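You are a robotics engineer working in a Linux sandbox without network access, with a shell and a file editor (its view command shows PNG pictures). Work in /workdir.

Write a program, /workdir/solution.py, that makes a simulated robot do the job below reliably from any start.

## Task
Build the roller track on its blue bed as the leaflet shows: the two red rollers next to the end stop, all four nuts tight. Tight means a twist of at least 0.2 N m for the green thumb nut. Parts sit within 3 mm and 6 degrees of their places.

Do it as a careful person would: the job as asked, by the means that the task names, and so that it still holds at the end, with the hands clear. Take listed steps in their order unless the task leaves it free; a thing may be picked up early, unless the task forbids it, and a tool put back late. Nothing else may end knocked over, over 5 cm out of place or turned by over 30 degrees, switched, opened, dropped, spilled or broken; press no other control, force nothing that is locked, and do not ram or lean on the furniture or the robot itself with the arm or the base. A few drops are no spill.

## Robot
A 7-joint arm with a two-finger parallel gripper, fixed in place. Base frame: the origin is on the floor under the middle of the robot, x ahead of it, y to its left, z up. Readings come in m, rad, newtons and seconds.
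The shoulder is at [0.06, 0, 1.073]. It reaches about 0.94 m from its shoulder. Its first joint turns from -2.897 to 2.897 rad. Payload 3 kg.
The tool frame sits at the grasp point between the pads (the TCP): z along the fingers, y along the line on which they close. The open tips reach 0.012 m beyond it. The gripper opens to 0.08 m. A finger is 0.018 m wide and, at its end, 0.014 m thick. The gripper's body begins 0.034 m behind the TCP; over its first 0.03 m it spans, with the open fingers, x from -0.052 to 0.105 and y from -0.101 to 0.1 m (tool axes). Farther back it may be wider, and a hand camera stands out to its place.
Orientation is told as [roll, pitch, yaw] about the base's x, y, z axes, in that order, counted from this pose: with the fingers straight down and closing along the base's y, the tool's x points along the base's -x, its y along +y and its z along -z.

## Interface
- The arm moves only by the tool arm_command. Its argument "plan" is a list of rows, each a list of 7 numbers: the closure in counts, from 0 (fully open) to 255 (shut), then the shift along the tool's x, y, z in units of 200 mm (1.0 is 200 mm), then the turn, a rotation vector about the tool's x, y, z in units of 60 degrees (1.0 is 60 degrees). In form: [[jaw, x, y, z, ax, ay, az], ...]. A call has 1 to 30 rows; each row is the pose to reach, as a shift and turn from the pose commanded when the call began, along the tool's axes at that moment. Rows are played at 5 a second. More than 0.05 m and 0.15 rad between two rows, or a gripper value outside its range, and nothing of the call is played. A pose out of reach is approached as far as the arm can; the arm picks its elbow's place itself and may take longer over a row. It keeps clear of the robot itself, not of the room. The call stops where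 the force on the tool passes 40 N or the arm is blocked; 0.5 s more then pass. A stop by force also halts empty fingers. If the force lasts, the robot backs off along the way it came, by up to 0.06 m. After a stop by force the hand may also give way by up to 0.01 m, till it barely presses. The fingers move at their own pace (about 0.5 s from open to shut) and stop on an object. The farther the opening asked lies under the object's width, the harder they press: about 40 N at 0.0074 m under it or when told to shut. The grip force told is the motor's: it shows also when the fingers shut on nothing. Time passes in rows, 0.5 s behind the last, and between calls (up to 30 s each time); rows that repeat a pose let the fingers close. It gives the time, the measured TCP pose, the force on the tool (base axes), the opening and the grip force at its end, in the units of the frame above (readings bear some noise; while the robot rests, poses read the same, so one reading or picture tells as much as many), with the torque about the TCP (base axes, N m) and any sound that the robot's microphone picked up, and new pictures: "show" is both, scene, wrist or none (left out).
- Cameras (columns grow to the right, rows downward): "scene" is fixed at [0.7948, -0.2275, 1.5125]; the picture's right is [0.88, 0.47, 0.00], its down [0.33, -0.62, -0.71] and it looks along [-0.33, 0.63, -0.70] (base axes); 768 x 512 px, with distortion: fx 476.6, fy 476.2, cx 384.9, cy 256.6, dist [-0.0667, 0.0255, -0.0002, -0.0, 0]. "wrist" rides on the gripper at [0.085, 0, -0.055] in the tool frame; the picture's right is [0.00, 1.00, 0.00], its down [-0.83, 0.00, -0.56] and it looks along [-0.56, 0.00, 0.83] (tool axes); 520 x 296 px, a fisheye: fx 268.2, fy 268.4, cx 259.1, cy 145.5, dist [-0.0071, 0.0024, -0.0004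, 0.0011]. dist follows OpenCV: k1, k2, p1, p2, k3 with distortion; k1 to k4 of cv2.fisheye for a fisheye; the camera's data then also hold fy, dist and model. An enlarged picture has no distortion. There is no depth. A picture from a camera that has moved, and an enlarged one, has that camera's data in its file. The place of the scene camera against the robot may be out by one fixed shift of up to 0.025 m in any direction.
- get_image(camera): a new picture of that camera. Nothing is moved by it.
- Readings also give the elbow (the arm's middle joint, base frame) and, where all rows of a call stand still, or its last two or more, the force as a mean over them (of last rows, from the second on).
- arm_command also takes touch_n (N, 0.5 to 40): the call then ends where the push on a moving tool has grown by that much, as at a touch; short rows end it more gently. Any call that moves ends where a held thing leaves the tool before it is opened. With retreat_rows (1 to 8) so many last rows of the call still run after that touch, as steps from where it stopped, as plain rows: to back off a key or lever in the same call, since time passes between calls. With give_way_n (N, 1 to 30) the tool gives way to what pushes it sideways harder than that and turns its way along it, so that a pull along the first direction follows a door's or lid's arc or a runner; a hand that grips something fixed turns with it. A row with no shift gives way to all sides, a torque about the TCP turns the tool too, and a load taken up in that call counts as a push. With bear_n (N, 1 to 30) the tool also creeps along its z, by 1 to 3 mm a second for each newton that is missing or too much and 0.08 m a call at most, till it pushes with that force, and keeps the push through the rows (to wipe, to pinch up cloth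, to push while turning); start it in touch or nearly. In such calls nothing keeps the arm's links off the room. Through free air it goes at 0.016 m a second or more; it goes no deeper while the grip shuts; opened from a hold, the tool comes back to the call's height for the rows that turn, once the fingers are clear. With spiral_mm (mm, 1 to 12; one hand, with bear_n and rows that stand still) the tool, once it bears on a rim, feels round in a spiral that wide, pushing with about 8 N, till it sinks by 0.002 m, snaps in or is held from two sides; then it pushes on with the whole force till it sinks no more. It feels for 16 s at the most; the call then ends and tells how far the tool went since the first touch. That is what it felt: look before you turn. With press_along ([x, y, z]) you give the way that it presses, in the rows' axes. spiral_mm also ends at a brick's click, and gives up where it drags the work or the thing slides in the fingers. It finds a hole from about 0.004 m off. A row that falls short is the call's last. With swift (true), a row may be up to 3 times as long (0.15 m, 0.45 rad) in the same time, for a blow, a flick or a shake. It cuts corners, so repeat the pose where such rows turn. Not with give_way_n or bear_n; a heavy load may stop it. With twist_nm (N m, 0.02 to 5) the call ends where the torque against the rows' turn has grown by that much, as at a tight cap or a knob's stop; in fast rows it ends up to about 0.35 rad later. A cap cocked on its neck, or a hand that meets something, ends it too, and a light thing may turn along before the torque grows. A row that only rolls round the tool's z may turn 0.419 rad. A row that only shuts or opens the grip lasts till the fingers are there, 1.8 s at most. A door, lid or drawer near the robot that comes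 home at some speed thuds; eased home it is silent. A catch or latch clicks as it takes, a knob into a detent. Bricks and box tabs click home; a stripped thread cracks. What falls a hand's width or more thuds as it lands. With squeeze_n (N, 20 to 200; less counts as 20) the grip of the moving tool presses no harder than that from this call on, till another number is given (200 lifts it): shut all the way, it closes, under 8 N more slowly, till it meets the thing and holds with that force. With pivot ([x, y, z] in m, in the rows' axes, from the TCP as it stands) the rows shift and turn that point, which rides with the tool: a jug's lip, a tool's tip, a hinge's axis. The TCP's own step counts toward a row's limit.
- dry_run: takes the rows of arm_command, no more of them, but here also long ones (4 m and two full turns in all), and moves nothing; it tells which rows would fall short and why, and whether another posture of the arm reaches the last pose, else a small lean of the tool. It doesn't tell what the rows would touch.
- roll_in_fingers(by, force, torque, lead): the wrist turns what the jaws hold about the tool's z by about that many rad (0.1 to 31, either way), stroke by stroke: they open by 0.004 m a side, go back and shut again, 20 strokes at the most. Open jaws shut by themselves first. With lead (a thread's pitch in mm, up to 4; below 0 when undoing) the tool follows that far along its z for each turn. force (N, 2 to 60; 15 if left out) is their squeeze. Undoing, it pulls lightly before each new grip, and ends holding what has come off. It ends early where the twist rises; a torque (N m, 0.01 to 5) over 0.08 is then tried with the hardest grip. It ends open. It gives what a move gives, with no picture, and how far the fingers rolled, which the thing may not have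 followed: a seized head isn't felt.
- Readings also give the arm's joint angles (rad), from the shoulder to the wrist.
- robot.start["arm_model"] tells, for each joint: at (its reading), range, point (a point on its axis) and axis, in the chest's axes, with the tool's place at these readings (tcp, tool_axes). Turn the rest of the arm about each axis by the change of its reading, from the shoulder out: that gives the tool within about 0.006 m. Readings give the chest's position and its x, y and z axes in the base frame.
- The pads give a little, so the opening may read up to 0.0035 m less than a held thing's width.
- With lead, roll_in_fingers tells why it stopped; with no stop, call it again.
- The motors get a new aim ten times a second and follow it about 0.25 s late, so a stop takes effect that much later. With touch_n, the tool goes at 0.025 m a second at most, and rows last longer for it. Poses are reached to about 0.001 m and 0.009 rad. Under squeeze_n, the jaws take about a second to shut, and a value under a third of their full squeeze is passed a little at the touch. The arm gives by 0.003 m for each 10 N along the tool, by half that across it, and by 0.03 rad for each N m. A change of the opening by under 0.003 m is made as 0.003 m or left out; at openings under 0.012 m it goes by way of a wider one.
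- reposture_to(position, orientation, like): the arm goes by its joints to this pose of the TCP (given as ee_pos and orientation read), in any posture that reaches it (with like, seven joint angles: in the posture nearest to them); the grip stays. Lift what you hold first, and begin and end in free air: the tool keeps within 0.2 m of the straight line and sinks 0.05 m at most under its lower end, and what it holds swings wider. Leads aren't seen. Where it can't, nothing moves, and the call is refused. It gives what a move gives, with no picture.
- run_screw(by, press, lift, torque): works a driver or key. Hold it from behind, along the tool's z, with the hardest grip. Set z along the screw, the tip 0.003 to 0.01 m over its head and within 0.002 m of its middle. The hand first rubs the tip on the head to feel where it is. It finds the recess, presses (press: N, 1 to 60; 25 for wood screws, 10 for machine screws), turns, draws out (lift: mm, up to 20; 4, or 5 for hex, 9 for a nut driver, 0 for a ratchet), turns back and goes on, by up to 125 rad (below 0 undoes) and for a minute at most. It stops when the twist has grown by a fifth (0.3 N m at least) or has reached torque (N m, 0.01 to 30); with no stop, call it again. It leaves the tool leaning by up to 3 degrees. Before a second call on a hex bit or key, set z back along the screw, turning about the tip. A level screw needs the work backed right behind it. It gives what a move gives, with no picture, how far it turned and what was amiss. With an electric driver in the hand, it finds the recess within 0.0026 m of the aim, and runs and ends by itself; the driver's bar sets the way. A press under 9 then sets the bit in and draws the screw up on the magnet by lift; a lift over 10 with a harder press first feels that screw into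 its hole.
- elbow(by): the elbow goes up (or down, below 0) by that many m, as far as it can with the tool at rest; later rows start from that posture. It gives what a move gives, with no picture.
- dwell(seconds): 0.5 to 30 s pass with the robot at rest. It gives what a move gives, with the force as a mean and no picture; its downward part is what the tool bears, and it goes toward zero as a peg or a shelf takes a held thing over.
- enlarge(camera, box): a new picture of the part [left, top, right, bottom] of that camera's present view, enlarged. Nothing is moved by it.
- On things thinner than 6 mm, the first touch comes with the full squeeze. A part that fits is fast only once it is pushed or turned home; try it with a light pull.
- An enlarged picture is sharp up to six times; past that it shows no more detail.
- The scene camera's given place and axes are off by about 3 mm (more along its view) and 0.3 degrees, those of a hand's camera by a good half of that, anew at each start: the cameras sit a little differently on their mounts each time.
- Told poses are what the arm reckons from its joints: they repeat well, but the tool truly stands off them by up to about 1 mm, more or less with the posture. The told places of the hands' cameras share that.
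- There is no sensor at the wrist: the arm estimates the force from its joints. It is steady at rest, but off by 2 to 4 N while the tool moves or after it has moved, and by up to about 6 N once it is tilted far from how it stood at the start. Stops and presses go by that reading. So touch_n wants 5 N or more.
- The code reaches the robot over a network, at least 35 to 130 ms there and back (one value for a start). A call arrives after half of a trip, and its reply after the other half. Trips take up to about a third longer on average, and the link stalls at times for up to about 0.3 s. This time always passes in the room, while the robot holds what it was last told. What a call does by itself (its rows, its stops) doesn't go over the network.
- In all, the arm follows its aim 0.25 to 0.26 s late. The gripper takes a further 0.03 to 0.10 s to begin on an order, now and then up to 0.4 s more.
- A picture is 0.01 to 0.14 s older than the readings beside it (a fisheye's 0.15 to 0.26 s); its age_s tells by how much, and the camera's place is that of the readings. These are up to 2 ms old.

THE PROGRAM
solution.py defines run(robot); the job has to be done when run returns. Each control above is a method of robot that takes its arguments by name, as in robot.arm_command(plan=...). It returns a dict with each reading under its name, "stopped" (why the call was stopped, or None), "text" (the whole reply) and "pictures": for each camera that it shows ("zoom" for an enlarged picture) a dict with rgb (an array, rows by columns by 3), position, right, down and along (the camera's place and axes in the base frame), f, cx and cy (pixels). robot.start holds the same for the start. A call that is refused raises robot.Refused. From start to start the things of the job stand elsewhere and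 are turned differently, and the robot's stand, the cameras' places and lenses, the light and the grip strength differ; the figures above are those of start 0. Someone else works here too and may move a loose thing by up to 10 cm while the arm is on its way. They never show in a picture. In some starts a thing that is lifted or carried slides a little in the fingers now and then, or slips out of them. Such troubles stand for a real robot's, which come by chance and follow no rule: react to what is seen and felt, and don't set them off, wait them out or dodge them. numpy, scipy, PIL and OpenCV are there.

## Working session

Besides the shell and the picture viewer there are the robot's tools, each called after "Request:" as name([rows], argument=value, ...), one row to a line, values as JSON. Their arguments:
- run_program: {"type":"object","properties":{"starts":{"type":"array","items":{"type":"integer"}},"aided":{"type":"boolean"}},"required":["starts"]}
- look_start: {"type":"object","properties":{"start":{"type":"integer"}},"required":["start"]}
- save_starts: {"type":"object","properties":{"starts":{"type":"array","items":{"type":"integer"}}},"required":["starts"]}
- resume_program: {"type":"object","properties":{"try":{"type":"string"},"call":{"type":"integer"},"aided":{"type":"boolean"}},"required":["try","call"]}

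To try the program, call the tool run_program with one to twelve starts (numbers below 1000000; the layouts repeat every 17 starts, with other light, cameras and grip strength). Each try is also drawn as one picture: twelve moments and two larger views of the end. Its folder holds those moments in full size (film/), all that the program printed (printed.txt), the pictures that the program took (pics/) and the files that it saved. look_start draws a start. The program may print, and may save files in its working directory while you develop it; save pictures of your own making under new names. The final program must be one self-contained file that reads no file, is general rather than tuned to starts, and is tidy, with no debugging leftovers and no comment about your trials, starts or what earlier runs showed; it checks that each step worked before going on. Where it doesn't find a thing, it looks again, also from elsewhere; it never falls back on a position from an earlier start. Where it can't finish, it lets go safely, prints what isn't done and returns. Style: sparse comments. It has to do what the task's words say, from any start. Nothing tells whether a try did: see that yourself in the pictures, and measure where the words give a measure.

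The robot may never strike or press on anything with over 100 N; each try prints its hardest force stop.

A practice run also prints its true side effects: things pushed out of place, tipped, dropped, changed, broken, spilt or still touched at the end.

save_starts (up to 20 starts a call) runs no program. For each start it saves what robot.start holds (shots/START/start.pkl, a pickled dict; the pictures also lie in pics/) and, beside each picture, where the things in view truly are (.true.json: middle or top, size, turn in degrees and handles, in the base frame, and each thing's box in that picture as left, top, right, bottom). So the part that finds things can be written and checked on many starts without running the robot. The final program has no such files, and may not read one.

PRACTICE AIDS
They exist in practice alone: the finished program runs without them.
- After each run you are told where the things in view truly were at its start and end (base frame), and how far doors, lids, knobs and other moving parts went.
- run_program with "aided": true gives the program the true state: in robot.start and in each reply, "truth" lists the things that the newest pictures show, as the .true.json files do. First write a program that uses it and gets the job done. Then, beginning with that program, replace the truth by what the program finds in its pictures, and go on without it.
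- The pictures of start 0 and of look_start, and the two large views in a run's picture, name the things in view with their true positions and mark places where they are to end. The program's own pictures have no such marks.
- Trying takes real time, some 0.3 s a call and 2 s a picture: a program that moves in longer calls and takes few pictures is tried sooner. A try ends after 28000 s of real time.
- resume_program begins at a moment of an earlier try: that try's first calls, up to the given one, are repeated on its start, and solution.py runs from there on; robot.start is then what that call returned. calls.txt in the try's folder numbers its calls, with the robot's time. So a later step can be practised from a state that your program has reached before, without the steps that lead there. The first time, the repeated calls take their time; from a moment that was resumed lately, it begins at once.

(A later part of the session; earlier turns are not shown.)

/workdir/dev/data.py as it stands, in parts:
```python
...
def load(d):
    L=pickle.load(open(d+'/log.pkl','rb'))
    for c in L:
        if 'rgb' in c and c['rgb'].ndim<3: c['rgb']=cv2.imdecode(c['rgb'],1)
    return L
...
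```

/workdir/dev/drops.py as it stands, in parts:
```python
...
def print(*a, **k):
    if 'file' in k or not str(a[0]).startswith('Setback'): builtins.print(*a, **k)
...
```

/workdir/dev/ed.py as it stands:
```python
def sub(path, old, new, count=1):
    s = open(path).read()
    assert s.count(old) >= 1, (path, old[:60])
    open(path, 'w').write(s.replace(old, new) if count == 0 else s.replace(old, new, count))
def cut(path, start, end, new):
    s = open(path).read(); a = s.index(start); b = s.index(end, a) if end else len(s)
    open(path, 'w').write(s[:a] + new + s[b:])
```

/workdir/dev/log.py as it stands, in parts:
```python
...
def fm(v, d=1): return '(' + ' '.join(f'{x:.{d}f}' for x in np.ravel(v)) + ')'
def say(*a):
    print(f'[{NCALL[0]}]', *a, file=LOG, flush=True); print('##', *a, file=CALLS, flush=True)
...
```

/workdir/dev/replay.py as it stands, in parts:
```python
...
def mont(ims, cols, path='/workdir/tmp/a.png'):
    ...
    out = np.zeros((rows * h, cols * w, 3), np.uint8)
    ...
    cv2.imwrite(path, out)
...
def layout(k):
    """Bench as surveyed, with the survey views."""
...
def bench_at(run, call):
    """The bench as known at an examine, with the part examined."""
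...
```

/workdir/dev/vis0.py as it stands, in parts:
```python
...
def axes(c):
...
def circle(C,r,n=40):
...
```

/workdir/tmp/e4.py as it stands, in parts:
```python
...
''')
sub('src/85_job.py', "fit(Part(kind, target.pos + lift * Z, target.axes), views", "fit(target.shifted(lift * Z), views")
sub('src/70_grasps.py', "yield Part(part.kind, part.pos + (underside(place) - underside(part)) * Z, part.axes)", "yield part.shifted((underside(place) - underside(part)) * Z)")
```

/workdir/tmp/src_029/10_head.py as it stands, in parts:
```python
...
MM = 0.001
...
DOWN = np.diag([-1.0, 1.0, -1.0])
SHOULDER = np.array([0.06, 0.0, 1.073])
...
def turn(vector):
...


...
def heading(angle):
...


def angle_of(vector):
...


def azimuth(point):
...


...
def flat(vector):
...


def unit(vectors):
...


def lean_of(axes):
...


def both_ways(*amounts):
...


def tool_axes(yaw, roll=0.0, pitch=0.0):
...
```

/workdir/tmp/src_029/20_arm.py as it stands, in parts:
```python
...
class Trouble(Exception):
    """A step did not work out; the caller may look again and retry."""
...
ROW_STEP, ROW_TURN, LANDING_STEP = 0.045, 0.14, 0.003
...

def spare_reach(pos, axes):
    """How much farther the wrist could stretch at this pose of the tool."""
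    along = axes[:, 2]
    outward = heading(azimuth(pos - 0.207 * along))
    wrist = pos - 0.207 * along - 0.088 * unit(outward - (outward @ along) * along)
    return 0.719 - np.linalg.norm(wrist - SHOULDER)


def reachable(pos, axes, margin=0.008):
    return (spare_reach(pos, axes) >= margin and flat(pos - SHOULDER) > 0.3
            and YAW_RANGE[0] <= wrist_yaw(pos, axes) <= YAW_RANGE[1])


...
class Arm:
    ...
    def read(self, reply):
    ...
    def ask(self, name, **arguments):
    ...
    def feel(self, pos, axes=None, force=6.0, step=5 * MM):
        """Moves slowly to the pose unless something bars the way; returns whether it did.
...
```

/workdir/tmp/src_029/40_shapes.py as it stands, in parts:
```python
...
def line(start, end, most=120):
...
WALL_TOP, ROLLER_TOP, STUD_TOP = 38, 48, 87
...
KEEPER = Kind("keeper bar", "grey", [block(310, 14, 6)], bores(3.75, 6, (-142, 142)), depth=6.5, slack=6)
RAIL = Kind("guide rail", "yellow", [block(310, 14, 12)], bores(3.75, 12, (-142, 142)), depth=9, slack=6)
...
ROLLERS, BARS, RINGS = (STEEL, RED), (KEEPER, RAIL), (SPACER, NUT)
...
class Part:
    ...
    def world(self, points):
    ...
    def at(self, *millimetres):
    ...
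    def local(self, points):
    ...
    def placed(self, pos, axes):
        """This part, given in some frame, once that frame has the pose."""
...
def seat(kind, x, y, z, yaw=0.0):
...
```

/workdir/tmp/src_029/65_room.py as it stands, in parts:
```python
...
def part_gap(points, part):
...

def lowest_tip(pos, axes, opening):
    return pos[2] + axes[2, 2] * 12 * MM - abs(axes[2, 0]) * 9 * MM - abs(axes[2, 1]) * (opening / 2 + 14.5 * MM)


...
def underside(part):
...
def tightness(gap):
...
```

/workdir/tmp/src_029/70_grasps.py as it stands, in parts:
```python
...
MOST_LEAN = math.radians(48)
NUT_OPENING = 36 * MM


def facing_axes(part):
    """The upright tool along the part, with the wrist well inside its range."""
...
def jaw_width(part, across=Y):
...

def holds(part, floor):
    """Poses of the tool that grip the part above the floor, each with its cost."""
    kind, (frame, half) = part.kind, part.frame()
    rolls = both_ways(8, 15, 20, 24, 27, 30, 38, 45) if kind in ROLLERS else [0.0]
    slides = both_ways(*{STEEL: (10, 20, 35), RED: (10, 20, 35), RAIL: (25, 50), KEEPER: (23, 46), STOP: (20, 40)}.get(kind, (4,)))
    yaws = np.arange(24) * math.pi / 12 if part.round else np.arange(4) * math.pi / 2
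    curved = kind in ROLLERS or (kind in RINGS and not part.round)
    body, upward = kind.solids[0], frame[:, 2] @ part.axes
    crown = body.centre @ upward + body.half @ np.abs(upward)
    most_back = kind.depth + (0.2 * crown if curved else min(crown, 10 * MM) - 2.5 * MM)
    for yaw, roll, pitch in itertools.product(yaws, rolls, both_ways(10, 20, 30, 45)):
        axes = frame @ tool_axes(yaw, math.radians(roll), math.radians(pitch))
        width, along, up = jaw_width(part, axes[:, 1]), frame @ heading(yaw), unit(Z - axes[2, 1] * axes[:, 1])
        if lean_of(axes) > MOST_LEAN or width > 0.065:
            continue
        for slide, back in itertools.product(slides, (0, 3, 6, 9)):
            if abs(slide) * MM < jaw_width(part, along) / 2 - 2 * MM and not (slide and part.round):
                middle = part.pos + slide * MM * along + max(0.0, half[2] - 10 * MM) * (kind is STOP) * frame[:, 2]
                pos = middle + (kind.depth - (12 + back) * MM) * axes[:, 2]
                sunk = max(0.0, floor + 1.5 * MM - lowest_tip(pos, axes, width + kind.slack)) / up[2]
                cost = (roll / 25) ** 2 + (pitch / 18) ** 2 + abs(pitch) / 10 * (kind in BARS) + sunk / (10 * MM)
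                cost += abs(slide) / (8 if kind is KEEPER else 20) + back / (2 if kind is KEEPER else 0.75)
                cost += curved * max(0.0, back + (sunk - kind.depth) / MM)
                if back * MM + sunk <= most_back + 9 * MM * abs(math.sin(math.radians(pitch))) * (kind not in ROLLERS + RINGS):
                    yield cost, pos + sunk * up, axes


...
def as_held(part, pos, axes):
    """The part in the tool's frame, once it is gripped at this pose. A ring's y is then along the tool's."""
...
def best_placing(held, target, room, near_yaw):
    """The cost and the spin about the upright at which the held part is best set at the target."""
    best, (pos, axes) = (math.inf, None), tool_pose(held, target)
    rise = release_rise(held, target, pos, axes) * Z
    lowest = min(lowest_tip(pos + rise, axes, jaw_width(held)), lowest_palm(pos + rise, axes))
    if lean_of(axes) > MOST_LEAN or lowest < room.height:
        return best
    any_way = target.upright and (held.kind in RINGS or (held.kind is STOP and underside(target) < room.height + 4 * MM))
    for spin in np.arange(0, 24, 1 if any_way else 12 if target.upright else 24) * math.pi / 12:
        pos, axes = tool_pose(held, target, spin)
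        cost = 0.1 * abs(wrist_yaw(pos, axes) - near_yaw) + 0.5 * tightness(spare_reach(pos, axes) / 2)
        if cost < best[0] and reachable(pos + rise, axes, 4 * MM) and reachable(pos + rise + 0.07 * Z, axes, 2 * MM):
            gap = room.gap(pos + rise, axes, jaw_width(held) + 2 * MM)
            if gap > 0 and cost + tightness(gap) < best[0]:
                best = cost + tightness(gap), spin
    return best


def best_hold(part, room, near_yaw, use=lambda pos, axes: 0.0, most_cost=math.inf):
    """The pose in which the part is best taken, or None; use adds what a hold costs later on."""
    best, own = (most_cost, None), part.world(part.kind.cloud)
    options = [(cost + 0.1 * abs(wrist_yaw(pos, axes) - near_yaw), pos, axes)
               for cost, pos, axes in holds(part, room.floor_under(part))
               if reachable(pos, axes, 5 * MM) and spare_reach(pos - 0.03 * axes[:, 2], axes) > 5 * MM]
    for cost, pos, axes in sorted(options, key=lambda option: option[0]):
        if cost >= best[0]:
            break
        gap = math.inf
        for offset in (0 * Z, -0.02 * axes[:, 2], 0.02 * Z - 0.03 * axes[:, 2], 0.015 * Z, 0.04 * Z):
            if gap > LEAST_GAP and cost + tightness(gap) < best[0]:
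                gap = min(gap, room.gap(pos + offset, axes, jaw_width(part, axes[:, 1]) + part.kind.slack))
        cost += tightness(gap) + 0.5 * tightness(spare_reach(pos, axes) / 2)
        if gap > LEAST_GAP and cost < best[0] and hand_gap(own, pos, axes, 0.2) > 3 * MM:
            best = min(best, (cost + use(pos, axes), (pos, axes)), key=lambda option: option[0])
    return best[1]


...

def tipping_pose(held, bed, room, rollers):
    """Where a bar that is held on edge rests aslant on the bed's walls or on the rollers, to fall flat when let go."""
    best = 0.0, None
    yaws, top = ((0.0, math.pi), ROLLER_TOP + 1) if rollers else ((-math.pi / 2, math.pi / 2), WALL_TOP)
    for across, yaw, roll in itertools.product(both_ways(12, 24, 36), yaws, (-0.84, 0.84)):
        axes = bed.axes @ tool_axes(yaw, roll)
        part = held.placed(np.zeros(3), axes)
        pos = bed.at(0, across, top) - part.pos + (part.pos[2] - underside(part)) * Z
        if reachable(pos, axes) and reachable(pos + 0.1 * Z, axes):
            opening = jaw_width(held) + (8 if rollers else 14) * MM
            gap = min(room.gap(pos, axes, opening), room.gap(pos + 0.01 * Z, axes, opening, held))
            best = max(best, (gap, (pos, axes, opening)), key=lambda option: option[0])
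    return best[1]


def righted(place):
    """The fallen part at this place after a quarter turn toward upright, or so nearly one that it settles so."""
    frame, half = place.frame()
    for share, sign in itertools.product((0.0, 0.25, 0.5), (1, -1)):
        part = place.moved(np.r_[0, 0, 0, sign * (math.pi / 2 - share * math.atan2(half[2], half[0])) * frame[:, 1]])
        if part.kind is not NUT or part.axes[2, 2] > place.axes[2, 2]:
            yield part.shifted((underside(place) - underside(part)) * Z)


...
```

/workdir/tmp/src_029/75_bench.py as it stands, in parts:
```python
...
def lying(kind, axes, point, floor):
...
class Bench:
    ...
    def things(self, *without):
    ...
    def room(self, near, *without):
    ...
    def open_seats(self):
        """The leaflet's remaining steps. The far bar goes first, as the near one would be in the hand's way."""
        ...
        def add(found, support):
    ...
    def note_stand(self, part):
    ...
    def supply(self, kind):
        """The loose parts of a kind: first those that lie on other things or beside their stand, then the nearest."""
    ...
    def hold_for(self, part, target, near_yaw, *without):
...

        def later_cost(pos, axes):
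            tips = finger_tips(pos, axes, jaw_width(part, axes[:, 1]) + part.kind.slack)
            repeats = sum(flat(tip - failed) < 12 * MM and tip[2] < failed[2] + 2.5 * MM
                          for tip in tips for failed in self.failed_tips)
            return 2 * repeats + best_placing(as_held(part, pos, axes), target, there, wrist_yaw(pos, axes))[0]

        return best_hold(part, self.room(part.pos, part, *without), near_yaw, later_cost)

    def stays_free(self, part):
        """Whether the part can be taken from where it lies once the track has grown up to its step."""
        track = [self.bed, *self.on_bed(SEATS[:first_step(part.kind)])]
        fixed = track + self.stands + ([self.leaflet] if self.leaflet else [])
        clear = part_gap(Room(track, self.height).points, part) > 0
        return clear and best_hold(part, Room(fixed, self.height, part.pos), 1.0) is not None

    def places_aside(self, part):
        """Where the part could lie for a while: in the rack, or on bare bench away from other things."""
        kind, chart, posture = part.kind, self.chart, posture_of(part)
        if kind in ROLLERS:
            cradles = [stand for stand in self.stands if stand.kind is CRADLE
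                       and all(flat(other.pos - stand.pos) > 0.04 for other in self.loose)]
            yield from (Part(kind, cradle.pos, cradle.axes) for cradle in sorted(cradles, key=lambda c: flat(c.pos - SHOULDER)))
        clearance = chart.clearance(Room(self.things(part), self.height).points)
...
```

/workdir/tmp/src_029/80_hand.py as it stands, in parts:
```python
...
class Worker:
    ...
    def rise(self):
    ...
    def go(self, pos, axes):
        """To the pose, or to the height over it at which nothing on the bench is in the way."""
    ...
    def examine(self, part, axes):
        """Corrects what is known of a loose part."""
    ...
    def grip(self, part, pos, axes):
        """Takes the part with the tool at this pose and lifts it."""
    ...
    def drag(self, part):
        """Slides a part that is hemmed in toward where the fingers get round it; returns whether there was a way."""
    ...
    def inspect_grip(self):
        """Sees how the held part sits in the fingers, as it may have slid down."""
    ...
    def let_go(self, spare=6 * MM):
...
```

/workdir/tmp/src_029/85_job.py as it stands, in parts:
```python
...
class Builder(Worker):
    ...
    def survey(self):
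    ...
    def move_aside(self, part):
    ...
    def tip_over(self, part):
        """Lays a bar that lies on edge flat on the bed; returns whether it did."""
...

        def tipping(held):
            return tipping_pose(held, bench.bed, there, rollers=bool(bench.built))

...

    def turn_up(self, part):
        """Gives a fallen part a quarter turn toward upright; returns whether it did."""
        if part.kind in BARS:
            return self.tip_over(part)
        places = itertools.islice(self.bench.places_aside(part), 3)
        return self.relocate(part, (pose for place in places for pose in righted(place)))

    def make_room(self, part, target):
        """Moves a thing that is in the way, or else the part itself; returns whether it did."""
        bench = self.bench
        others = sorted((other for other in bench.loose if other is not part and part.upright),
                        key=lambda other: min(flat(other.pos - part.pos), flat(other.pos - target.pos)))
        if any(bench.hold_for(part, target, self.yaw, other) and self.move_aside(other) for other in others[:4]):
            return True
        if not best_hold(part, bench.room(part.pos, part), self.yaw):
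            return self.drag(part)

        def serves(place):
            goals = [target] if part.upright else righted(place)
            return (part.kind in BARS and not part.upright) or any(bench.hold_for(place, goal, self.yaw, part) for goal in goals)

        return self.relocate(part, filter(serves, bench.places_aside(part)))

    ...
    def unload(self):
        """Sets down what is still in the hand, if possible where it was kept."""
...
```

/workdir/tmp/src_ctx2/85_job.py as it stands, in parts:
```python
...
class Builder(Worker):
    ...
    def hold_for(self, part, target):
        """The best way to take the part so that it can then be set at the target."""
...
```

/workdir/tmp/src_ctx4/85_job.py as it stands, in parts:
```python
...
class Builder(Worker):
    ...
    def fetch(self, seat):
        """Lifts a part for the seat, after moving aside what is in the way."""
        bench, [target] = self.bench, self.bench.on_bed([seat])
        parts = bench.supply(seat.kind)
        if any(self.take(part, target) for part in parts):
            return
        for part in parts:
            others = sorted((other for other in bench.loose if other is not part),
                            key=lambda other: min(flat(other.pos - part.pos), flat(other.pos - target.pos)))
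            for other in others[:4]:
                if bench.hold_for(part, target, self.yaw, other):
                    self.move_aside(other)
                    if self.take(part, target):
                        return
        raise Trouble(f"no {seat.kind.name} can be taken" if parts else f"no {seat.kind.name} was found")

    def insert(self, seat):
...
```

```bash
cd /workdir && python3 -c "
import pickle,numpy as np
np.set_printoptions(precision=3,suppress=True)
s=pickle.load(open('shots/0/start.pkl','rb')); m=s['arm_model']
print(type(m)); 
for k,v in (m.items() if isinstance(m,dict) else enumerate(m)): print(k,v)
"; grep -h "joint 6" -B1 runs/029_start464/moves.txt | grep -v '^##' | cut -c1-140 | head -8;  grep -h "joint 6" runs/029_start469/moves.txt | cut -c1-140 | head -3; grep -l "joint [0-9] at its end" runs/02[0-9]*/log.txt; cat dev/mock.py
```

```text
<class 'dict'>
at [1.32279, -0.15324, 0.12584, 2.44486, 0.02531, 0.8491, 1.43047]
range [[-2.86234, 2.86234], [-1.72788, 1.72788], [-2.86234, 2.86234], [0.10472, 3.03687], [-2.86234, 2.86234], [-0.57596, 3.12414], [-3.64774, 2.07694]]
point [[0.06, 0.0, 0.0], [0.06, 0.0, 0.0], [0.0482, -0.0468, 0.3123], [0.058, 0.0342, 0.3248], [0.1039, 0.3738, 0.1329], [0.1039, 0.3738, 0.1329], [0.1163, 0.4609, 0.0259]]
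axis [[0.0, 0.0, 1.0], [-0.9694, 0.2456, 0.0], [-0.0375, -0.1479, 0.9883], [-0.9922, 0.1234, -0.0191], [0.1052, 0.7431, -0.6608], [-0.9901, 0.14, -0.0001], [0.0001, -0.0001, -1.0]]
slides [False, False, False, False, False, False, False]
tcp [0.1163, 0.4609, -0.0741]
tool_axes [[-1.0, 0.0001, -0.0001], [0.0001, 1.0, -0.0001], [0.0001, -0.0001, -1.0]]
733 t1920 arm_16  p(468.6 495.1 888.4) o(47.9 0.1 -44.8) F(-1.7 0.2 -1.4) T(0.03 -0.24 -0.28) op11.5/27 j0.7,0.4  
734 t1922 arm_18 touch_n=6 p(468.7 495.8 850.2) o(47.9 0.0 -44.8) F(-2.8 -0.8 -1.4) T(0.18 -0.25 -0.18) op11.5/27 j1.2,-0.3  out of reach, a
735 t1923 arm_10 touch_n=6 p(469.0 496.2 846.9) o(47.5 -0.2 -44.8) F(-2.0 -0.1 -1.5) T(0.13 -0.19 -0.19) op11.5/27 j1.1,-0.2  out of reach, 
736 t1924 arm_10 touch_n=6 p(468.9 496.6 843.9) o(47.5 -0.1 -44.8) F(-2.4 0.2 -1.3) T(0.04 -0.19 -0.18) op11.5/27 j1.1,-0.2  out of reach, a
737 t1925 arm_9 touch_n=6 p(469.3 497.1 841.4) o(47.4 -0.1 -45.3) F(-2.2 0.3 -1.8) T(0.06 -0.20 -0.18) op11.5/27 j1.1,-0.2  out of reach, ap
738 t1926 arm_8 touch_n=6 p(469.3 497.3 837.2) o(46.9 -0.3 -45.3) F(-1.7 0.1 -1.0) T(0.05 -0.14 -0.17) op11.5/27 j1.1,-0.2  out of reach, ap
739 t1927 arm_8 touch_n=6 p(469.6 498.3 834.2) o(47.0 -0.3 -45.3) F(-2.4 0.3 -1.1) T(0.10 -0.23 -0.20) op11.5/27 j1.2,-0.3  out of reach, ap
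740 t1928 arm_7 touch_n=6 p(469.7 498.2 830.7) o(47.0 -0.3 -45.3) F(-2.6 0.0 -0.4) T(0.13 -0.24 -0.17) op11.5/27 j1.2,-0.3  out of reach, ap
1006 t2629 arm_11  p(413.6 426.1 915.4) o(-46.8 1.8 135.5) F(0.1 0.9 0.4) T(-0.20 -0.16 -0.13) op11.0/40 j1.4,-0.5  out of reach, approached
runs/021_start359/log.txt
runs/021_start364/log.txt
runs/021_start371/log.txt
runs/024_start408/log.txt
runs/024_start409/log.txt
runs/024_start411/log.txt
runs/024_start415/log.txt
runs/027_start433/log.txt
runs/029_start464/log.txt
runs/029_start469/log.txt
# usage: python3 dev/mock.py layouts...   control-flow smoke test with a perfect robot and perfect sight
exec(open('/workdir/dev/replay.py').read())
import traceback
START = pickle.load(open('/workdir/shots/0/start.pkl', 'rb'))
class Mock:
    class Refused(Exception): pass
    def __init__(self):
        self.start = START; self.pos = np.array(START['ee_pos']); self.axes = DOWN.copy(); self.opening = .08; self.calls = 0; self.spun = 0; self.width = 0; self.least = 1
    def reply(self, stopped=None, pictures=None):
        self.calls += 1
        return dict(ee_pos=self.pos, orientation=Rotation.from_matrix(self.axes @ DOWN.T).as_euler('xyz'), opening=self.opening, ft_force=[0, 0, 0], ft_torque=[0, 0, 0], stopped=stopped, pictures=pictures, grip_force=30, text='', time=0, **{'joint angles': [0.0] * 7})
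    def get_image(self, camera): return self.reply(pictures=START['pictures'])
    def enlarge(self, camera, box):
        assert 0 <= box[0] < box[2] <= 520 and 0 <= box[1] < box[3] <= 296, box
        return self.reply(pictures={'zoom': START['pictures']['wrist']})
    def arm_command(self, plan, **o):
        assert 1 <= len(plan) <= 30
        p0, a0 = self.pos, self.axes
        for r in plan:
            p, a = p0 + a0 @ np.array(r[1:4]) * .2, a0 @ turn(np.array(r[4:]) * math.pi / 3)
            s = rotvec(self.axes.T @ a)
            if np.linalg.norm(p - self.pos) > .05 or np.linalg.norm(s) > (.419 if flat(s) < 1e-3 else .15): raise self.Refused('row too long')
            self.pos, self.axes = p, a
            self.least = min(self.least, spare_reach(p, a))
            if not YAW_RANGE[0] - .2 < wrist_yaw(p, a) < YAW_RANGE[1] + .2: print('YAW', wrist_yaw(p, a))
        self.opening = max(.08 * (1 - plan[-1][0] / 255), self.width if plan[-1][0] > 250 else 0)
        if 'twist_nm' in o:
            self.spun += 1
            if self.spun > 3: return self.reply('the torque grew by the amount asked')
        return self.reply()
def play(k, scene=''):
    global fit, boss_is_up
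    boss_is_up = lambda nut, *a: not nut.upright; Worker.has_its_colour = lambda *a: True
    b, V = layout(k); robot = Mock(); B = Builder(robot); out = []
    def find_work():
        B.bench = bench = b; B.calibrated = True
        b.chart = Chart(V, SHOULDER * [1, 1, 0] + 0.5 * heading(azimuth(b.bed.pos)) + b.height * Z, 0.62)
        b.chart.explain(b.things())
        for p in b.loose:
            if p.kind is STEEL:
                t = min([t for t in truths(k) if t.kind is STEEL], key=lambda t: flat(t.pos - p.pos)); p.pos, p.axes = t.pos, t.axes
            b.note_stand(p)
    B.bench = b; B.find_work = find_work; B.survey = lambda: B.survey_views(azimuth(b.bed.pos))
    fit = lambda part, views, free, others=(): (part, 1.0)
    Bench.identify = lambda self, part, *a, **k: (part, 1.0)
    grip, tighten, aside = B.grip, B.tighten, B.move_aside
    def g(part, pos, axes):
        robot.width = jaw_width(part, axes[:, 1]) - MM; room = b.room(part.pos, part)
        gap = room.gap(pos, axes, jaw_width(part, axes[:, 1]) + part.kind.slack)
        if gap < 2.5 * MM or lean_of(axes) > .3: out.append(f'{part.kind.name[:3]}:L{math.degrees(lean_of(axes)):.0f}g{gap * 1e3:.1f}')
        grip(part, pos, axes)
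    def t(seat): robot.width = .025; robot.spun = 0; tighten(seat)
    def a(part): out.append('ASIDE-' + part.kind.name[:3]); return aside(part)
    B.grip, B.tighten, B.move_aside = g, t, a
    if scene:
        find_work(); B.find_work = None; B.tried = True
        kind = dict(spacer=SPACER, nut=NUT, flip=NUT, stop=STOP, rail=RAIL, keeper=KEEPER, hem=RAIL)[scene]
        for s in SEATS[:first_step(kind)]:
            b.built.append(s); b.loose.remove(b.supply(s.kind)[0])
        p = b.supply(kind)[0]
        if scene == 'hem': q = b.supply(kind)[1]; p.pos = q.pos + (p.pos - q.pos) * .55
        else: q = lying(kind, turn(.3 * (kind not in BARS) * Z) @ p.level @ postures(kind)[1 + (scene == 'flip')], p.pos, underside(p)); p.pos, p.axes = q.pos, q.axes
        def snap(self, part, *a, **k):
            return lying(part.kind, part.level @ posture_of(part), part.pos, underside(part)), 1.0
        Bench.identify = snap
        for name in ('turn_up', 'drag', 'make_room', 'set_down'):
            def wrap_(name=name, old=getattr(B, name)):
                def new(*a):
                    t = time.time(); r = old(*a); out.append(f'{name}={bool(r)}/{time.time() - t:.0f}s' + (f'/L{math.degrees(lean_of(a[1])):.0f}' if name == 'set_down' else '')); return r
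                setattr(B, name, new)
            wrap_()
        globals()['MOST_SETBACKS'] = 0
    t0 = time.time(); B.build(); B.withdraw()
    print(k, scene, len(b.built), f'calls{robot.calls} reach{robot.least * 1e3:.0f}', *out, f'{time.time() - t0:.0f}s', flush=True)
if __name__ == '__main__':
    for k in sys.argv[1:]:
        try: play(int(k.split(':')[0]), *k.split(':')[1:])
        except Exception: print(k, traceback.format_exc()[-600:])
```

```bash
cd /workdir && python3 - <<'E'
import json
T=json.load(open('shots/10/pics/000_scene.true.json')); T=T if isinstance(T,list) else T['things']
for t in T:
    if 'rail' in t['name'] or 'keeper' in t['name'] or 'bed' in t['name']: print({k:v for k,v in t.items() if k!='box'})
E
grep -h bear_n runs/028*/moves.txt | grep -v spiral | cut -c1-150 | head -8
```

```text
{'name': 'track bed', 'centre': [0.438, 0.438, 0.783], 'size': [0.343, 0.15, 0.087], 'yaw': -45.0, 'tilt': 0, 'foot_top_z': [0.74, 0.827]}
{'name': 'keeper bar', 'centre': [0.238, 0.301, 0.753], 'size': [0.31, 0.014, 0.006], 'yaw': -47.0, 'tilt': 0, 'foot_top_z': [0.75, 0.756]}
{'name': 'yellow guide rail', 'centre': [0.288, 0.349, 0.756], 'size': [0.31, 0.014, 0.012], 'yaw': -47.0, 'tilt': 0, 'foot_top_z': [0.75, 0.762]}
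{'name': 'keeper bar', 'centre': [0.263, 0.325, 0.753], 'size': [0.31, 0.014, 0.006], 'yaw': -47.0, 'tilt': 0, 'foot_top_z': [0.75, 0.756]}
{'name': 'yellow guide rail', 'centre': [0.366, 0.353, 0.747], 'size': [0.31, 0.014, 0.012], 'yaw': -46.0, 'tilt': 90, 'foot_top_z': [0.74, 0.754]}
187 t471 arm_16 bear_n=12 press_along p(429.1 663.2 779.9) o(0.0 -0.4 39.2) F(1.5 -4.9 12.5) T(0.09 0.32 0.03) op0.0/19 j1.3,-0.4  
197 t530 arm_16 bear_n=12 press_along p(395.8 701.1 779.8) o(0.0 -0.1 40.0) F(2.2 -4.5 11.6) T(0.39 0.29 -0.05) op0.0/19 j1.3,-0.4  
207 t586 arm_15 bear_n=12 press_along p(399.9 697.7 779.9) o(0.0 -0.4 39.9) F(-0.6 -0.8 0.3) T(0.27 0.03 -0.04) op0.0/0 j1.3,-0.4 row 5: the force on 
251 t730 arm_15 bear_n=12 press_along p(376.6 727.6 779.9) o(0.0 -0.4 39.8) F(1.2 -2.0 10.7) T(0.19 0.00 0.03) op0.0/17 j1.4,-0.5  
508 t1328 arm_16 bear_n=12 press_along p(343.2 468.0 758.2) o(0.0 0.2 -133.3) F(-4.1 3.3 13.8) T(0.05 0.21 0.05) op0.0/0 j0.5,0.5  
519 t1371 arm_16 bear_n=12 press_along p(346.8 465.7 758.2) o(-0.1 0.4 -133.7) F(-3.8 2.7 12.7) T(0.31 0.17 -0.07) op0.0/19 j0.4,0.5  
531 t1416 arm_16 bear_n=12 press_along p(349.3 464.5 758.2) o(-0.2 0.2 -133.4) F(-4.0 4.2 11.3) T(-0.11 -0.17 -0.08) op0.0/19 j0.4,0.5  
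543 t1461 arm_16 bear_n=12 press_along p(543.5 279.0 758.3) o(0.2 -0.2 46.3) F(-3.9 3.2 14.0) T(-0.25 0.27 0.04) op0.0/19 j0.4,0.1  
```

```bash
cd /workdir && grep -h "at its end" runs/02[1-9]*/log.txt | grep -o "joint [0-9] at its end" | sort | uniq -c; cat > tmp/t7.py <<'E'
exec(open('/workdir/dev/replay.py').read())
import re
def bend(pos, axes):
    along = axes[:, 2]
    outward = heading(azimuth(pos - 0.207 * along))
    wrist = pos - 0.207 * along - 0.088 * unit(outward - (outward @ along) * along) - SHOULDER
    span = min(np.linalg.norm(wrist), .719)
    slope = math.acos((0.0476 + span ** 2) / (0.7856 * span)) + 0.212 - math.atan2(wrist[2], flat(wrist))
    return math.atan2(-along[2], along @ outward) - slope
print(bend(np.array([0.1163, 0.4609, 0.9989]), DOWN))
for f in sorted(glob.glob('runs/02[1-9]*/moves.txt')):
    out = []
    for l in open(f):
        m = re.search(r' p\((.*?)\) o\((.*?)\)', l)
        if not m: continue
        p = np.array(m[1].split(), float) / 1e3; a = Rotation.from_euler('xyz', np.array(m[2].split(), float), degrees=True).as_matrix() @ DOWN
        b = bend(p, a)
        if b < -.42 or 'joint 6' in l: out.append(f"{l.split()[0]}:{b:.2f}{'!' if 'joint 6' in l else ''}")
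    if out: print(f[5:17], *out[:9])
E
python3 tmp/t7.py
```

```text
    374 joint 1 at its end
     19 joint 6 at its end
0.8480861275081591
024_start413 849:-0.42 850:-0.42 851:-0.42 852:-0.42
026_start420 904:-0.83 905:-0.81 906:-0.79 907:-0.79 908:-0.62
027_start432 608:-0.67 609:-0.75 610:-0.74 611:-0.74 612:-0.74 613:-0.74 614:-0.51
027_start433 1494:-0.57 1495:-0.57! 1496:-0.58! 1497:-0.57! 1498:-0.57! 1499:-0.58! 1500:-0.58! 1501:-0.58 1502:-0.53
029_start462 902:-0.67 903:-0.75 904:-0.75 905:-0.75 906:-0.51
029_start463 522:-0.51 523:-0.49 524:-0.50 743:-0.46 744:-0.46 745:-0.47
029_start464 733:-0.52 734:-0.58! 735:-0.58! 736:-0.58! 737:-0.58! 738:-0.57! 739:-0.58! 740:-0.58! 741:-0.58!
029_start469 662:-0.43 663:-0.61 664:-0.64 665:-0.64 666:-0.64 667:-0.43 668:-0.43 882:-0.66 883:-0.78
029_start472 960:-0.69 961:-0.76 962:-0.77 963:-0.76 964:-0.52
```

```bash
cd /workdir && sed -i "s/{b:.2f}{'!'/{b:.2f}\/{a[:, 2] @ np.cross(Z, heading(azimuth(p))):.2f}{'!'/; s/out\[:9\]/out[:4]/" tmp/t7.py && python3 tmp/t7.py; cat dev/ed.py
```

```text
0.8480861275081591
024_start413 849:-0.42/0.03 850:-0.42/0.03 851:-0.42/0.03 852:-0.42/0.03
026_start420 904:-0.83/-0.04 905:-0.81/-0.04 906:-0.79/-0.04 907:-0.79/-0.04
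027_start432 608:-0.67/-0.00 609:-0.75/-0.00 610:-0.74/-0.01 611:-0.74/0.00
027_start433 1494:-0.57/0.01 1495:-0.57/0.01! 1496:-0.58/0.01! 1497:-0.57/0.01!
029_start462 902:-0.67/0.00 903:-0.75/0.00 904:-0.75/-0.00 905:-0.75/0.00
029_start463 522:-0.51/-0.19 523:-0.49/-0.19 524:-0.50/-0.19 743:-0.46/-0.24
029_start464 733:-0.52/-0.07 734:-0.58/-0.07! 735:-0.58/-0.07! 736:-0.58/-0.07!
029_start469 662:-0.43/-0.33 663:-0.61/-0.33 664:-0.64/-0.33 665:-0.64/-0.33
029_start472 960:-0.69/0.00 961:-0.76/0.00 962:-0.77/0.00 963:-0.76/0.00
def sub(path, old, new, count=1):
    s = open(path).read()
    assert s.count(old) >= 1, (path, old[:60])
    open(path, 'w').write(s.replace(old, new) if count == 0 else s.replace(old, new, count))
def cut(path, start, end, new):
    s = open(path).read(); a = s.index(start); b = s.index(end, a) if end else len(s)
    open(path, 'w').write(s[:a] + new + s[b:])
```

```bash
cd /workdir && cat > tmp/e1.py <<'E'
exec(open('dev/ed.py').read())
cut('src/20_arm.py', 'def spare_reach(', 'def reachable(', '''def shoulder_to_wrist(pos, axes):
    along = axes[:, 2]
    outward = heading(azimuth(pos - 0.207 * along))
    return pos - 0.207 * along - 0.088 * unit(outward - (outward @ along) * along) - SHOULDER


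def spare_reach(pos, axes):
    """How much farther the wrist could stretch at this pose of the tool."""
    return 0.719 - np.linalg.norm(shoulder_to_wrist(pos, axes))


def bent_back(pos, axes):
    """Whether the tool leans so far outward from the forearm that the wrist comes near its end."""
    wrist = shoulder_to_wrist(pos, axes)
    span = np.linalg.norm(wrist)
    forearm = math.acos(min(1.0, (0.0476 + span ** 2) / (0.7856 * span))) + 0.212 - math.atan2(wrist[2], flat(wrist))
    return math.atan2(-axes[2, 2], axes[:, 2] @ heading(angle_of(wrist))) < forearm - 0.5


''')
sub('src/70_grasps.py', '''def holds(part, floor):''', '''def strain(pos, axes):
    return 0.5 * tightness(spare_reach(pos, axes) / 2) + 2.0 * bent_back(pos, axes)


def holds(part, floor):''')
sub('src/70_grasps.py', "near_yaw) + 0.5 * tightness(spare_reach(pos, axes) / 2)", "near_yaw) + strain(pos, axes)")
sub('src/70_grasps.py', "cost += tightness(gap) + 0.5 * tightness(spare_reach(pos, axes) / 2)", "cost += tightness(gap) + strain(pos, axes)")
cut('src/70_grasps.py', 'def tipping_pose(', 'def righted(', '''def best_tipping(held, bed, room, rollers, least_gap):
    """Where a bar that is held on edge rests aslant on the bed's walls or on the rollers, or None.

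    Gives the tool's pose there and the stroke with which the loosened fingers brush the bar over.
    """
    best, opening = (0.0, None), jaw_width(held) + TIPPING_SLACK
    yaws, top = ((0.0, math.pi), ROLLER_TOP) if rollers else ((-math.pi / 2, math.pi / 2), WALL_TOP)
    pitch = math.atan(held.axes[2, 0] / held.axes[0, 0])
    for roll, across, yaw in itertools.product(both_ways(0.84, 0.72, 0.6)[1:], both_ways(12, 24, 36), yaws):
        axes = bed.axes @ tool_axes(yaw, roll, pitch)
        part = held.placed(np.zeros(3), axes)
        pos = bed.at(0, across, top) - part.pos + (part.pos[2] - underside(part)) * Z
        pos = pos - bed.local(pos + 12 * MM * axes[:, 2])[0] * bed.axes[:, 0]
        stroke = 4 * MM * Z - 14 * MM * unit(axes[:, 1] * [1, 1, 0]) * np.sign(axes[2, 1])
        if reachable(pos, axes) and reachable(pos + 0.1 * Z, axes) and not bent_back(pos, axes):
            gap = min(room.gap(pos, axes, opening), room.gap(pos + stroke, axes, opening),
                      room.gap(pos + stroke + 0.006 * Z, axes, opening, held))
            if gap > least_gap:
                best = max(best, (min(gap, 4 * MM) + 5 * MM * abs(roll), (pos, axes, stroke)), key=lambda option: option[0])
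    return best[1]


''')
sub('src/70_grasps.py', "NUT_OPENING = 36 * MM\n", "NUT_OPENING, TIPPING_SLACK = 36 * MM, 4 * MM\n")
cut('src/85_job.py', '''        def tipping(held):''', '''    def turn_up(''', '''        def later_cost(pos, axes):
            return 0.0 if best_tipping(as_held(part, pos, axes), bench.bed, there, bool(bench.built), 2 * MM) else math.inf

        if not (hold := best_hold(part, bench.room(part.pos, part), self.yaw, later_cost)):
            return False
        self.grip(part, *hold)
        self.inspect_grip()
        if not (tipping := best_tipping(self.held, bench.bed, there, bool(bench.built), 0.0)):
            raise Trouble(f"there is no room to turn the {part.kind.name} over")
        pos, axes, stroke = tipping
        self.go(pos, axes)
        arm.feel(pos - 1.5 * MM * Z, axes)
        if arm.pos[2] > pos[2] + 4 * MM:
            raise Trouble(f"the {part.kind.name} did not reach the bed")
        tilted = self.held.placed(arm.pos, arm.axes)
        bench.loose.append(lying(part.kind, tilted.level, tilted.pos + stroke / 2, underside(tilted)))
        self.let_go(TIPPING_SLACK)
        arm.feel(arm.pos + stroke, force=10.0, step=LANDING_STEP)
        arm.feel(arm.aim[0] - 0.02 * arm.axes[:, 2], force=10.0)
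        return True

''')
E
python3 tmp/e1.py && ./build.sh && cat > tmp/t8.py <<'E'
exec(open('/workdir/dev/replay.py').read())
for k in range(17):
    b, V = layout(k); out = []
    for p in b.loose: b.note_stand(p)
    for kind, done in ((RAIL, None), (KEEPER, 0), (KEEPER, 1), (RAIL, 0), (RAIL, 1)):
        if done is not None:
            while b.open_seats()[0].kind is not kind or sum(s.kind is kind for s in b.built) < done:
                s = b.open_seats()[0]; b.built.append(s); b.loose.remove(b.supply(s.kind)[0])
        p = b.supply(kind)[0]; q = lying(kind, turn(azimuth(b.bed.pos) * Z) @ turn(math.pi / 2 * X), p.pos, b.height); room = b.room(b.bed.pos, p); res = ''
        for z in (3, 6.5):
            axes = tool_axes(q.yaw); held = as_held(q, q.pos + z * MM * Z, axes); t = best_tipping(held, b.bed, room, done is not None, 2 * MM)
            res += '  -- ' if not t else f'{math.degrees(lean_of(t[1])):.0f}{"nf"[int(t[2] @ b.bed.axes[:, 1] > 0)]}{b.bed.local(held.placed(*t[:2]).pos)[1] * 1e3:+03.0f} '
        out.append(res)
    print(k, f'r{flat(b.bed.pos - SHOULDER):.2f}', '| '.join(out))
E
python3 tmp/t8.py
```

```text
2019 solution.py
0 r0.71 41f+00 41f-00 |   --   -- |   --   -- |   --   -- |   --   -- 
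1 r0.69 41f+00 41f+00 |   --   -- |   --   -- |   --   -- |   --   -- 
2 r0.64 41f+00 41f-00 |   --   -- |   --   -- |   --   -- |   --   -- 
3 r0.63 41f-00 41f-00 |   --   -- |   --   -- |   --   -- |   --   -- 
4 r0.74 41f+00 41f-00 |   --   -- |   --   -- |   --   -- |   --   -- 
5 r0.67 41f+00 41f-00 |   --   -- |   --   -- |   --   -- |   --   -- 
6 r0.73 34f-24 41f-12 |   --   -- |   --   -- |   --   -- |   --   -- 
7 r0.64 41f-00 41f-00 |   --   -- |   --   -- |   --   -- |   --   -- 
8 r0.62 41f-00 41f-00 |   --   -- |   --   -- |   --   -- |   --   -- 
9 r0.65 34f-12 41f-12 |   --   -- |   --   -- |   --   -- |   --   -- 
10 r0.58 41f+00 41f+00 |   --   -- |   --   -- |   --   -- |   --   -- 
11 r0.70 41f+00 41f-00 |   --   -- |   --   -- |   --   -- |   --   -- 
12 r0.57 34f-24 34f-24 |   --   -- |   --   -- |   --   -- |   --   -- 
13 r0.61 41f+00 41f+00 |   --   -- |   --   -- |   --   -- |   --   -- 
14 r0.62 41f+00 41f-00 |   --   -- |   --   -- |   --   -- |   --   -- 
15 r0.58 41f+00 41f+00 |   --   -- |   --   -- |   --   -- |   --   -- 
16 r0.67 34f-12 41f-12 |   --   -- |   --   -- |   --   -- |   --   -- 
```

```bash
cd /workdir && sed -i 's/bool(bench.built), 2 \* MM)/bool(bench.built), LEAST_GAP)/; s/bool(bench.built), 0.0))/bool(bench.built), -0.5 * MM))/' src/85_job.py && sed -i 's/best, opening = (0.0, None), jaw_width(held) + TIPPING_SLACK/best, opening = (-math.inf, None), jaw_width(held) + TIPPING_SLACK/' src/70_grasps.py && sed -i 's/for z in (3, 6.5)/for z in (6.5, 9, 12)/; s/not None, 2 \* MM/not None, MM/' tmp/t8.py && python3 tmp/t8.py
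```

```text
0 r0.71 41f-00 41f+00 41f+00 |   -- 34n-24 41n+00 |   -- 34n-24 41n+00 |   -- 34n-24 41n+00 |   -- 34n-24 41n+00 
1 r0.69 41f+00 41f+00 41f+00 |   -- 34n+00 41n-12 |   -- 34n+00 41n-12 |   -- 34n+00 41n+00 |   -- 34n+00 41n+00 
2 r0.64 41f-00 41f+00 41f+00 | 34f+24 34n+12 41n+00 | 34f+24 34n+12 41n+00 |   -- 34n-24 34f+12 |   -- 34n-24 41n+00 
3 r0.63 41f-00 41f+00 41f+00 | 34f+00 41f+00 41f+00 | 34f+00 41f+00 41f+00 |   -- 34n+00 34f+24 |   -- 34n+00 34n+00 
4 r0.74 41f-00 41f+00 41f-00 |   -- 34n-12 41n+00 |   -- 34n-12 41n+00 |   -- 34n+12 41n+00 |   -- 34n+12 41n+00 
5 r0.67 41f-00 41f+00 41f-00 | 34f-12 34n+00 41n-12 |   -- 34n+00 41n-12 |   -- 34n+00 41n-12 |   -- 34n+00 41n-12 
6 r0.73 41f-12 41f-12 41f-12 |   -- 34n+00 41n-12 |   -- 34n+00 41n-12 |   -- 34n-12 41n-12 |   -- 34n-12 41n-12 
7 r0.64 41f-00 41f-00 41f+00 | 34f+12 34f-00 41n+00 | 34f+12 34f-00 41n+00 |   -- 34n+00 34f+00 |   -- 34n+00 41n-12 
8 r0.62 41f-00 41f-00 41f+00 | 34f+36 41f-00 41f+00 | 34f+12 41f-00 41f+00 |   -- 34n-24 34f+12 |   -- 34n-24 34n-24 
9 r0.65 41f-12 41f-12 41f-12 | 34f+00 34f+00 41n+00 | 34f+00 34f+00 41n+00 |   -- 34n+00 34f-12 |   -- 34n+00 41n+00 
10 r0.58 41f+00 41f+00 41f+00 | 34f-12 41f+24 41f+00 | 34f+24 41f+24 41f+00 |   -- 34n+00 34f-12 |   -- 34n+00 34n-24 
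11 r0.70 41f-00 41f+00 41f+00 |   -- 34n+00 41n-36 |   -- 34n+00 41n-36 |   -- 34n+00 41n+00 |   -- 34n+00 41n+00 
12 r0.57 34f-24 34f-24 34f-24 | 34f+00 34f-00 34n+00 | 34f+00 34f-00 34n+00 |   -- 34n-12 34f-12 |   -- 34n-12 34n+00 
13 r0.61 41f+00 41f+00 41f+00 | 34f+00 34f+00 41n+00 | 34f+00 34f+00 41n+00 |   -- 34n+12 34f+24 |   -- 34f-12 34f+24 
14 r0.62 41f-00 41f+00 41f+00 | 34f+12 41f+12 41f+00 | 34f+12 41f+12 41f+00 |   -- 34n-24 34f+12 |   -- 34n-24 34n-24 
15 r0.58 41f+00 41f+00 41f+00 | 34f+00 41f+00 41f+00 | 34f+00 41f+00 41f+00 |   -- 34n+12 34f-12 |   -- 34n+12 34n+12 
16 r0.67 41f-12 41f-12 41f-12 | 34f-12 34n-12 41n+00 |   -- 34n-12 41n+00 |   -- 34n+00 41n+00 |   -- 34n+00 41n+00 
```

```bash
cd /workdir && for s in 459 465 472; do grep -n "way_out\|GIVEUP" runs/029_start$s/log.txt | cut -c1-100 | tail -8; done; cat > tmp/t9.py <<'E'
exec(open('/workdir/dev/replay.py').read())
def draw(b, p):
    im = np.full((560, 760, 3), 255, np.uint8)
    for t in b.things():
        L = b.bed.local(t.world(t.kind.cloud)) * 1e3; L = L[np.argsort(L[:, 2])]
        for x, y, z in L:
            c = (0, 0, 255) if t is p else (int(255 - min(z, 100) * 2.5), int(200 - min(z, 100) * 2), 120)
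            cv2.circle(im, (int(400 + x), int(250 - y)), 1, c, -1)
    s = b.bed.local(SHOULDER) * 1e3; cv2.line(im, (400, 250), (int(400 + s[0] / 3), int(250 - s[1] / 3)), (0, 0, 0))
    return im
if __name__ == '__main__':
    ims = []; S = {}
    for a in sys.argv[1:]:
        s, c = a.split(':'); b, p = bench_at('029_start' + s, int(c)); ims.append(draw(b, p)); S[s] = (pack := lambda q: (q.kind.name, q.pos, q.axes, 0), None)
    mont(ims, 2)
E
```

```text
124:[390] way_out (-1 68 44) (0 -50 0) lean0
149:[433] way_out (15 -92 2) (50 1 0) lean0
156:[445] way_out (65 -91 2) None
167:[477] way_out (65 -91 2) None
178:[508] way_out (65 -91 2) None
189:[539] way_out (65 -91 2) None
200:[570] way_out (65 -91 2) None
203:[589] GIVEUP keeper bar
177:[563] way_out (49 -145 9) None
215:[629] way_out (49 -145 9) None
223:[656] way_out (49 -145 9) None
231:[683] way_out (49 -145 9) None
239:[710] way_out (49 -145 9) None
247:[737] way_out (49 -145 9) None
250:[756] GIVEUP spacer
264:[702] way_out (-144 -101 7) None
278:[732] way_out (-143 -103 7) None
292:[762] way_out (-144 -102 7) None
306:[792] way_out (-144 -102 7) None
320:[822] way_out (-144 -103 7) None
323:[841] GIVEUP spacer
```

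```bash
cd /workdir && sed -i "s/; S\[s\] = .*//" tmp/t9.py && python3 tmp/t9.py 459:445 465:563 472:702
```

```text
(no output)
```

View /workdir/tmp/a.png

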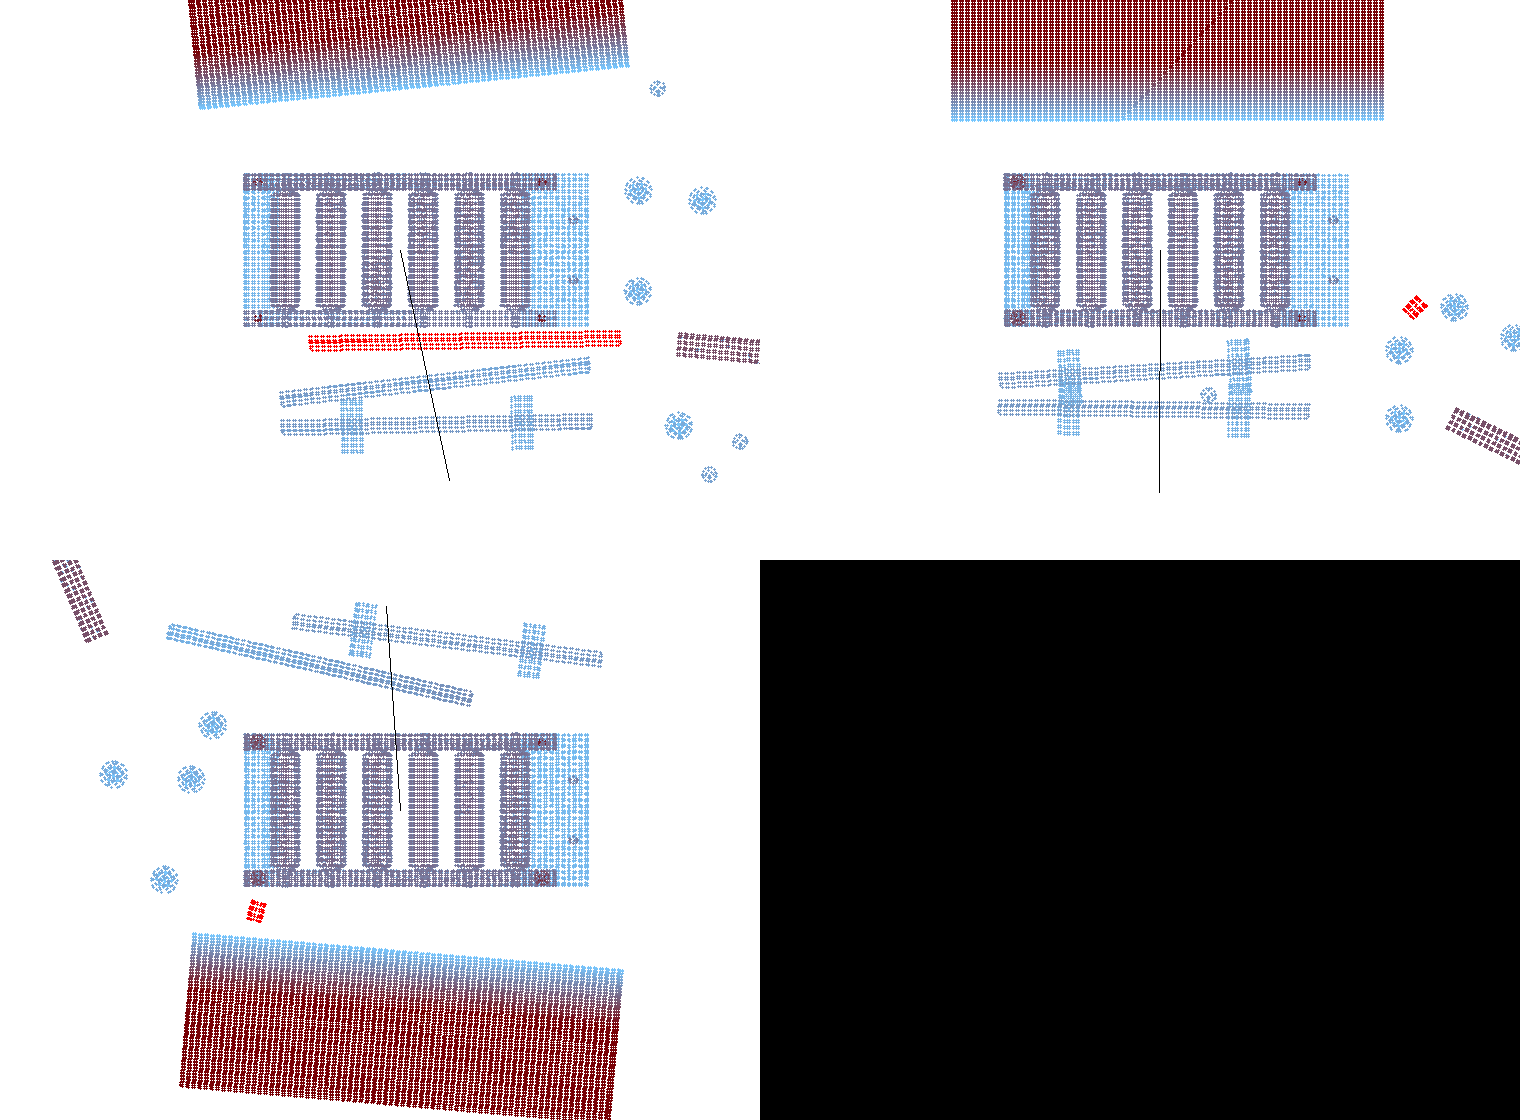

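```bash
cd /workdir && cat > tmp/e2.py <<'E'
exec(open('dev/ed.py').read())
cut('src/85_job.py', '''        others = sorted((other for other in bench.loose if other is not part and part.upright),''', '''        def serves(place):''', '''        others = sorted((other for other in bench.loose if other is not part),
                        key=lambda other: min(gap_between(other, part), gap_between(other, target)))
        blockers = (other for other in others[:4] if part.upright and bench.hold_for(part, target, self.yaw, other))
        if any(map(self.move_aside, blockers)):
            return True
        if not best_hold(part, bench.room(part.pos, part), self.yaw):
            return self.drag(part) or any(self.move_aside(other) for other in others if gap_between(other, part) < 0.03)

''')
sub('src/65_room.py', '''def lowest_tip(''', '''def gap_between(other, part):
    return part_gap(other.world(other.kind.cloud), part)


def lowest_tip(''')
E
python3 tmp/e2.py; cat > dev/tips.py <<'E'

# ---- dev: turn a rail over and back
def _cycle(self, n, tag):
    for _ in range(n):
        try:
            part = self.bench.supply(RAIL)[0]
            self.examine(part, facing_axes(part)); was = part.upright
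            r = self.tip_over(part); lean = math.degrees(lean_of(self.arm.axes)); self.rise(); self.arm.ask('get_image', camera='scene')
            p = self.bench.loose[-1]
            T = [t for t in TRUTH[0] if 'rail' in t['name'] and np.linalg.norm(np.array(t['centre']) - p.pos) < .06]
            say('TIP', tag, 'flat' if was else 'edge', r, f'lean{lean:.0f}', [(fm((np.array(t['centre']) - p.pos) @ self.bench.bed.axes * 1e3, 0), t['tilt']) for t in T])
        except Trouble as t:
            say('TIP', tag, 'trouble', t); self.unload(); self.survey()
_prepare0, _fill0 = Builder.prepare, Builder.fill
DONE = set()
def _prepare1(self):
    if 'bare' not in DONE: DONE.add('bare'); _cycle(self, 4, 'bare')
    _prepare0(self)
def _fill1(self, seat):
    if seat.kind in ROLLERS: return _fill0(self, seat)
    _cycle(self, 6, 'rollers')
    self.bench.built += self.bench.open_seats()
Builder.prepare, Builder.fill = _prepare1, _fill1
E
./build.sh dev/log.py dev/tips.py; python3 dev/mock.py 10 7:rail 7:hem 7:keeper 12:rail
```

```text
2129 solution.py
10  19 calls602 reach13 gui:L0g1.2 ASIDE-gui 79s
7 rail 19 calls285 reach5 gui:L20g5.5 turn_up=True/10s gui:L0g2.3 thu:L20g21.3 25s
7 hem 19 calls273 reach11 ASIDE-gui drag=True/0s make_room=True/12s thu:L20g21.3 30s
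7 keeper 19 calls429 reach-14 turn_up=True/1s kee:L0g1.9 thu:L20g21.3 59s
12 rail 19 calls293 reach120 turn_up=True/2s gui:L0g2.1 21s
```

```bash
cd /workdir && python3 - <<'E'
exec(open('dev/ed.py').read())
sub('src/70_grasps.py', "        if reachable(pos, axes) and reachable(pos + 0.1 * Z, axes) and not bent_back(pos, axes):\n", "        clear = pos + stroke - 0.02 * axes[:, 2]\n        if all(reachable(at, axes) for at in (pos, clear, clear + 0.09 * Z)) and not bent_back(pos, axes):\n")
E
python3 tmp/t8.py | cut -c1-140 | grep -c -- '--   --   --'; ./build.sh dev/log.py dev/tips.py
```

```text
0
2130 solution.py
```

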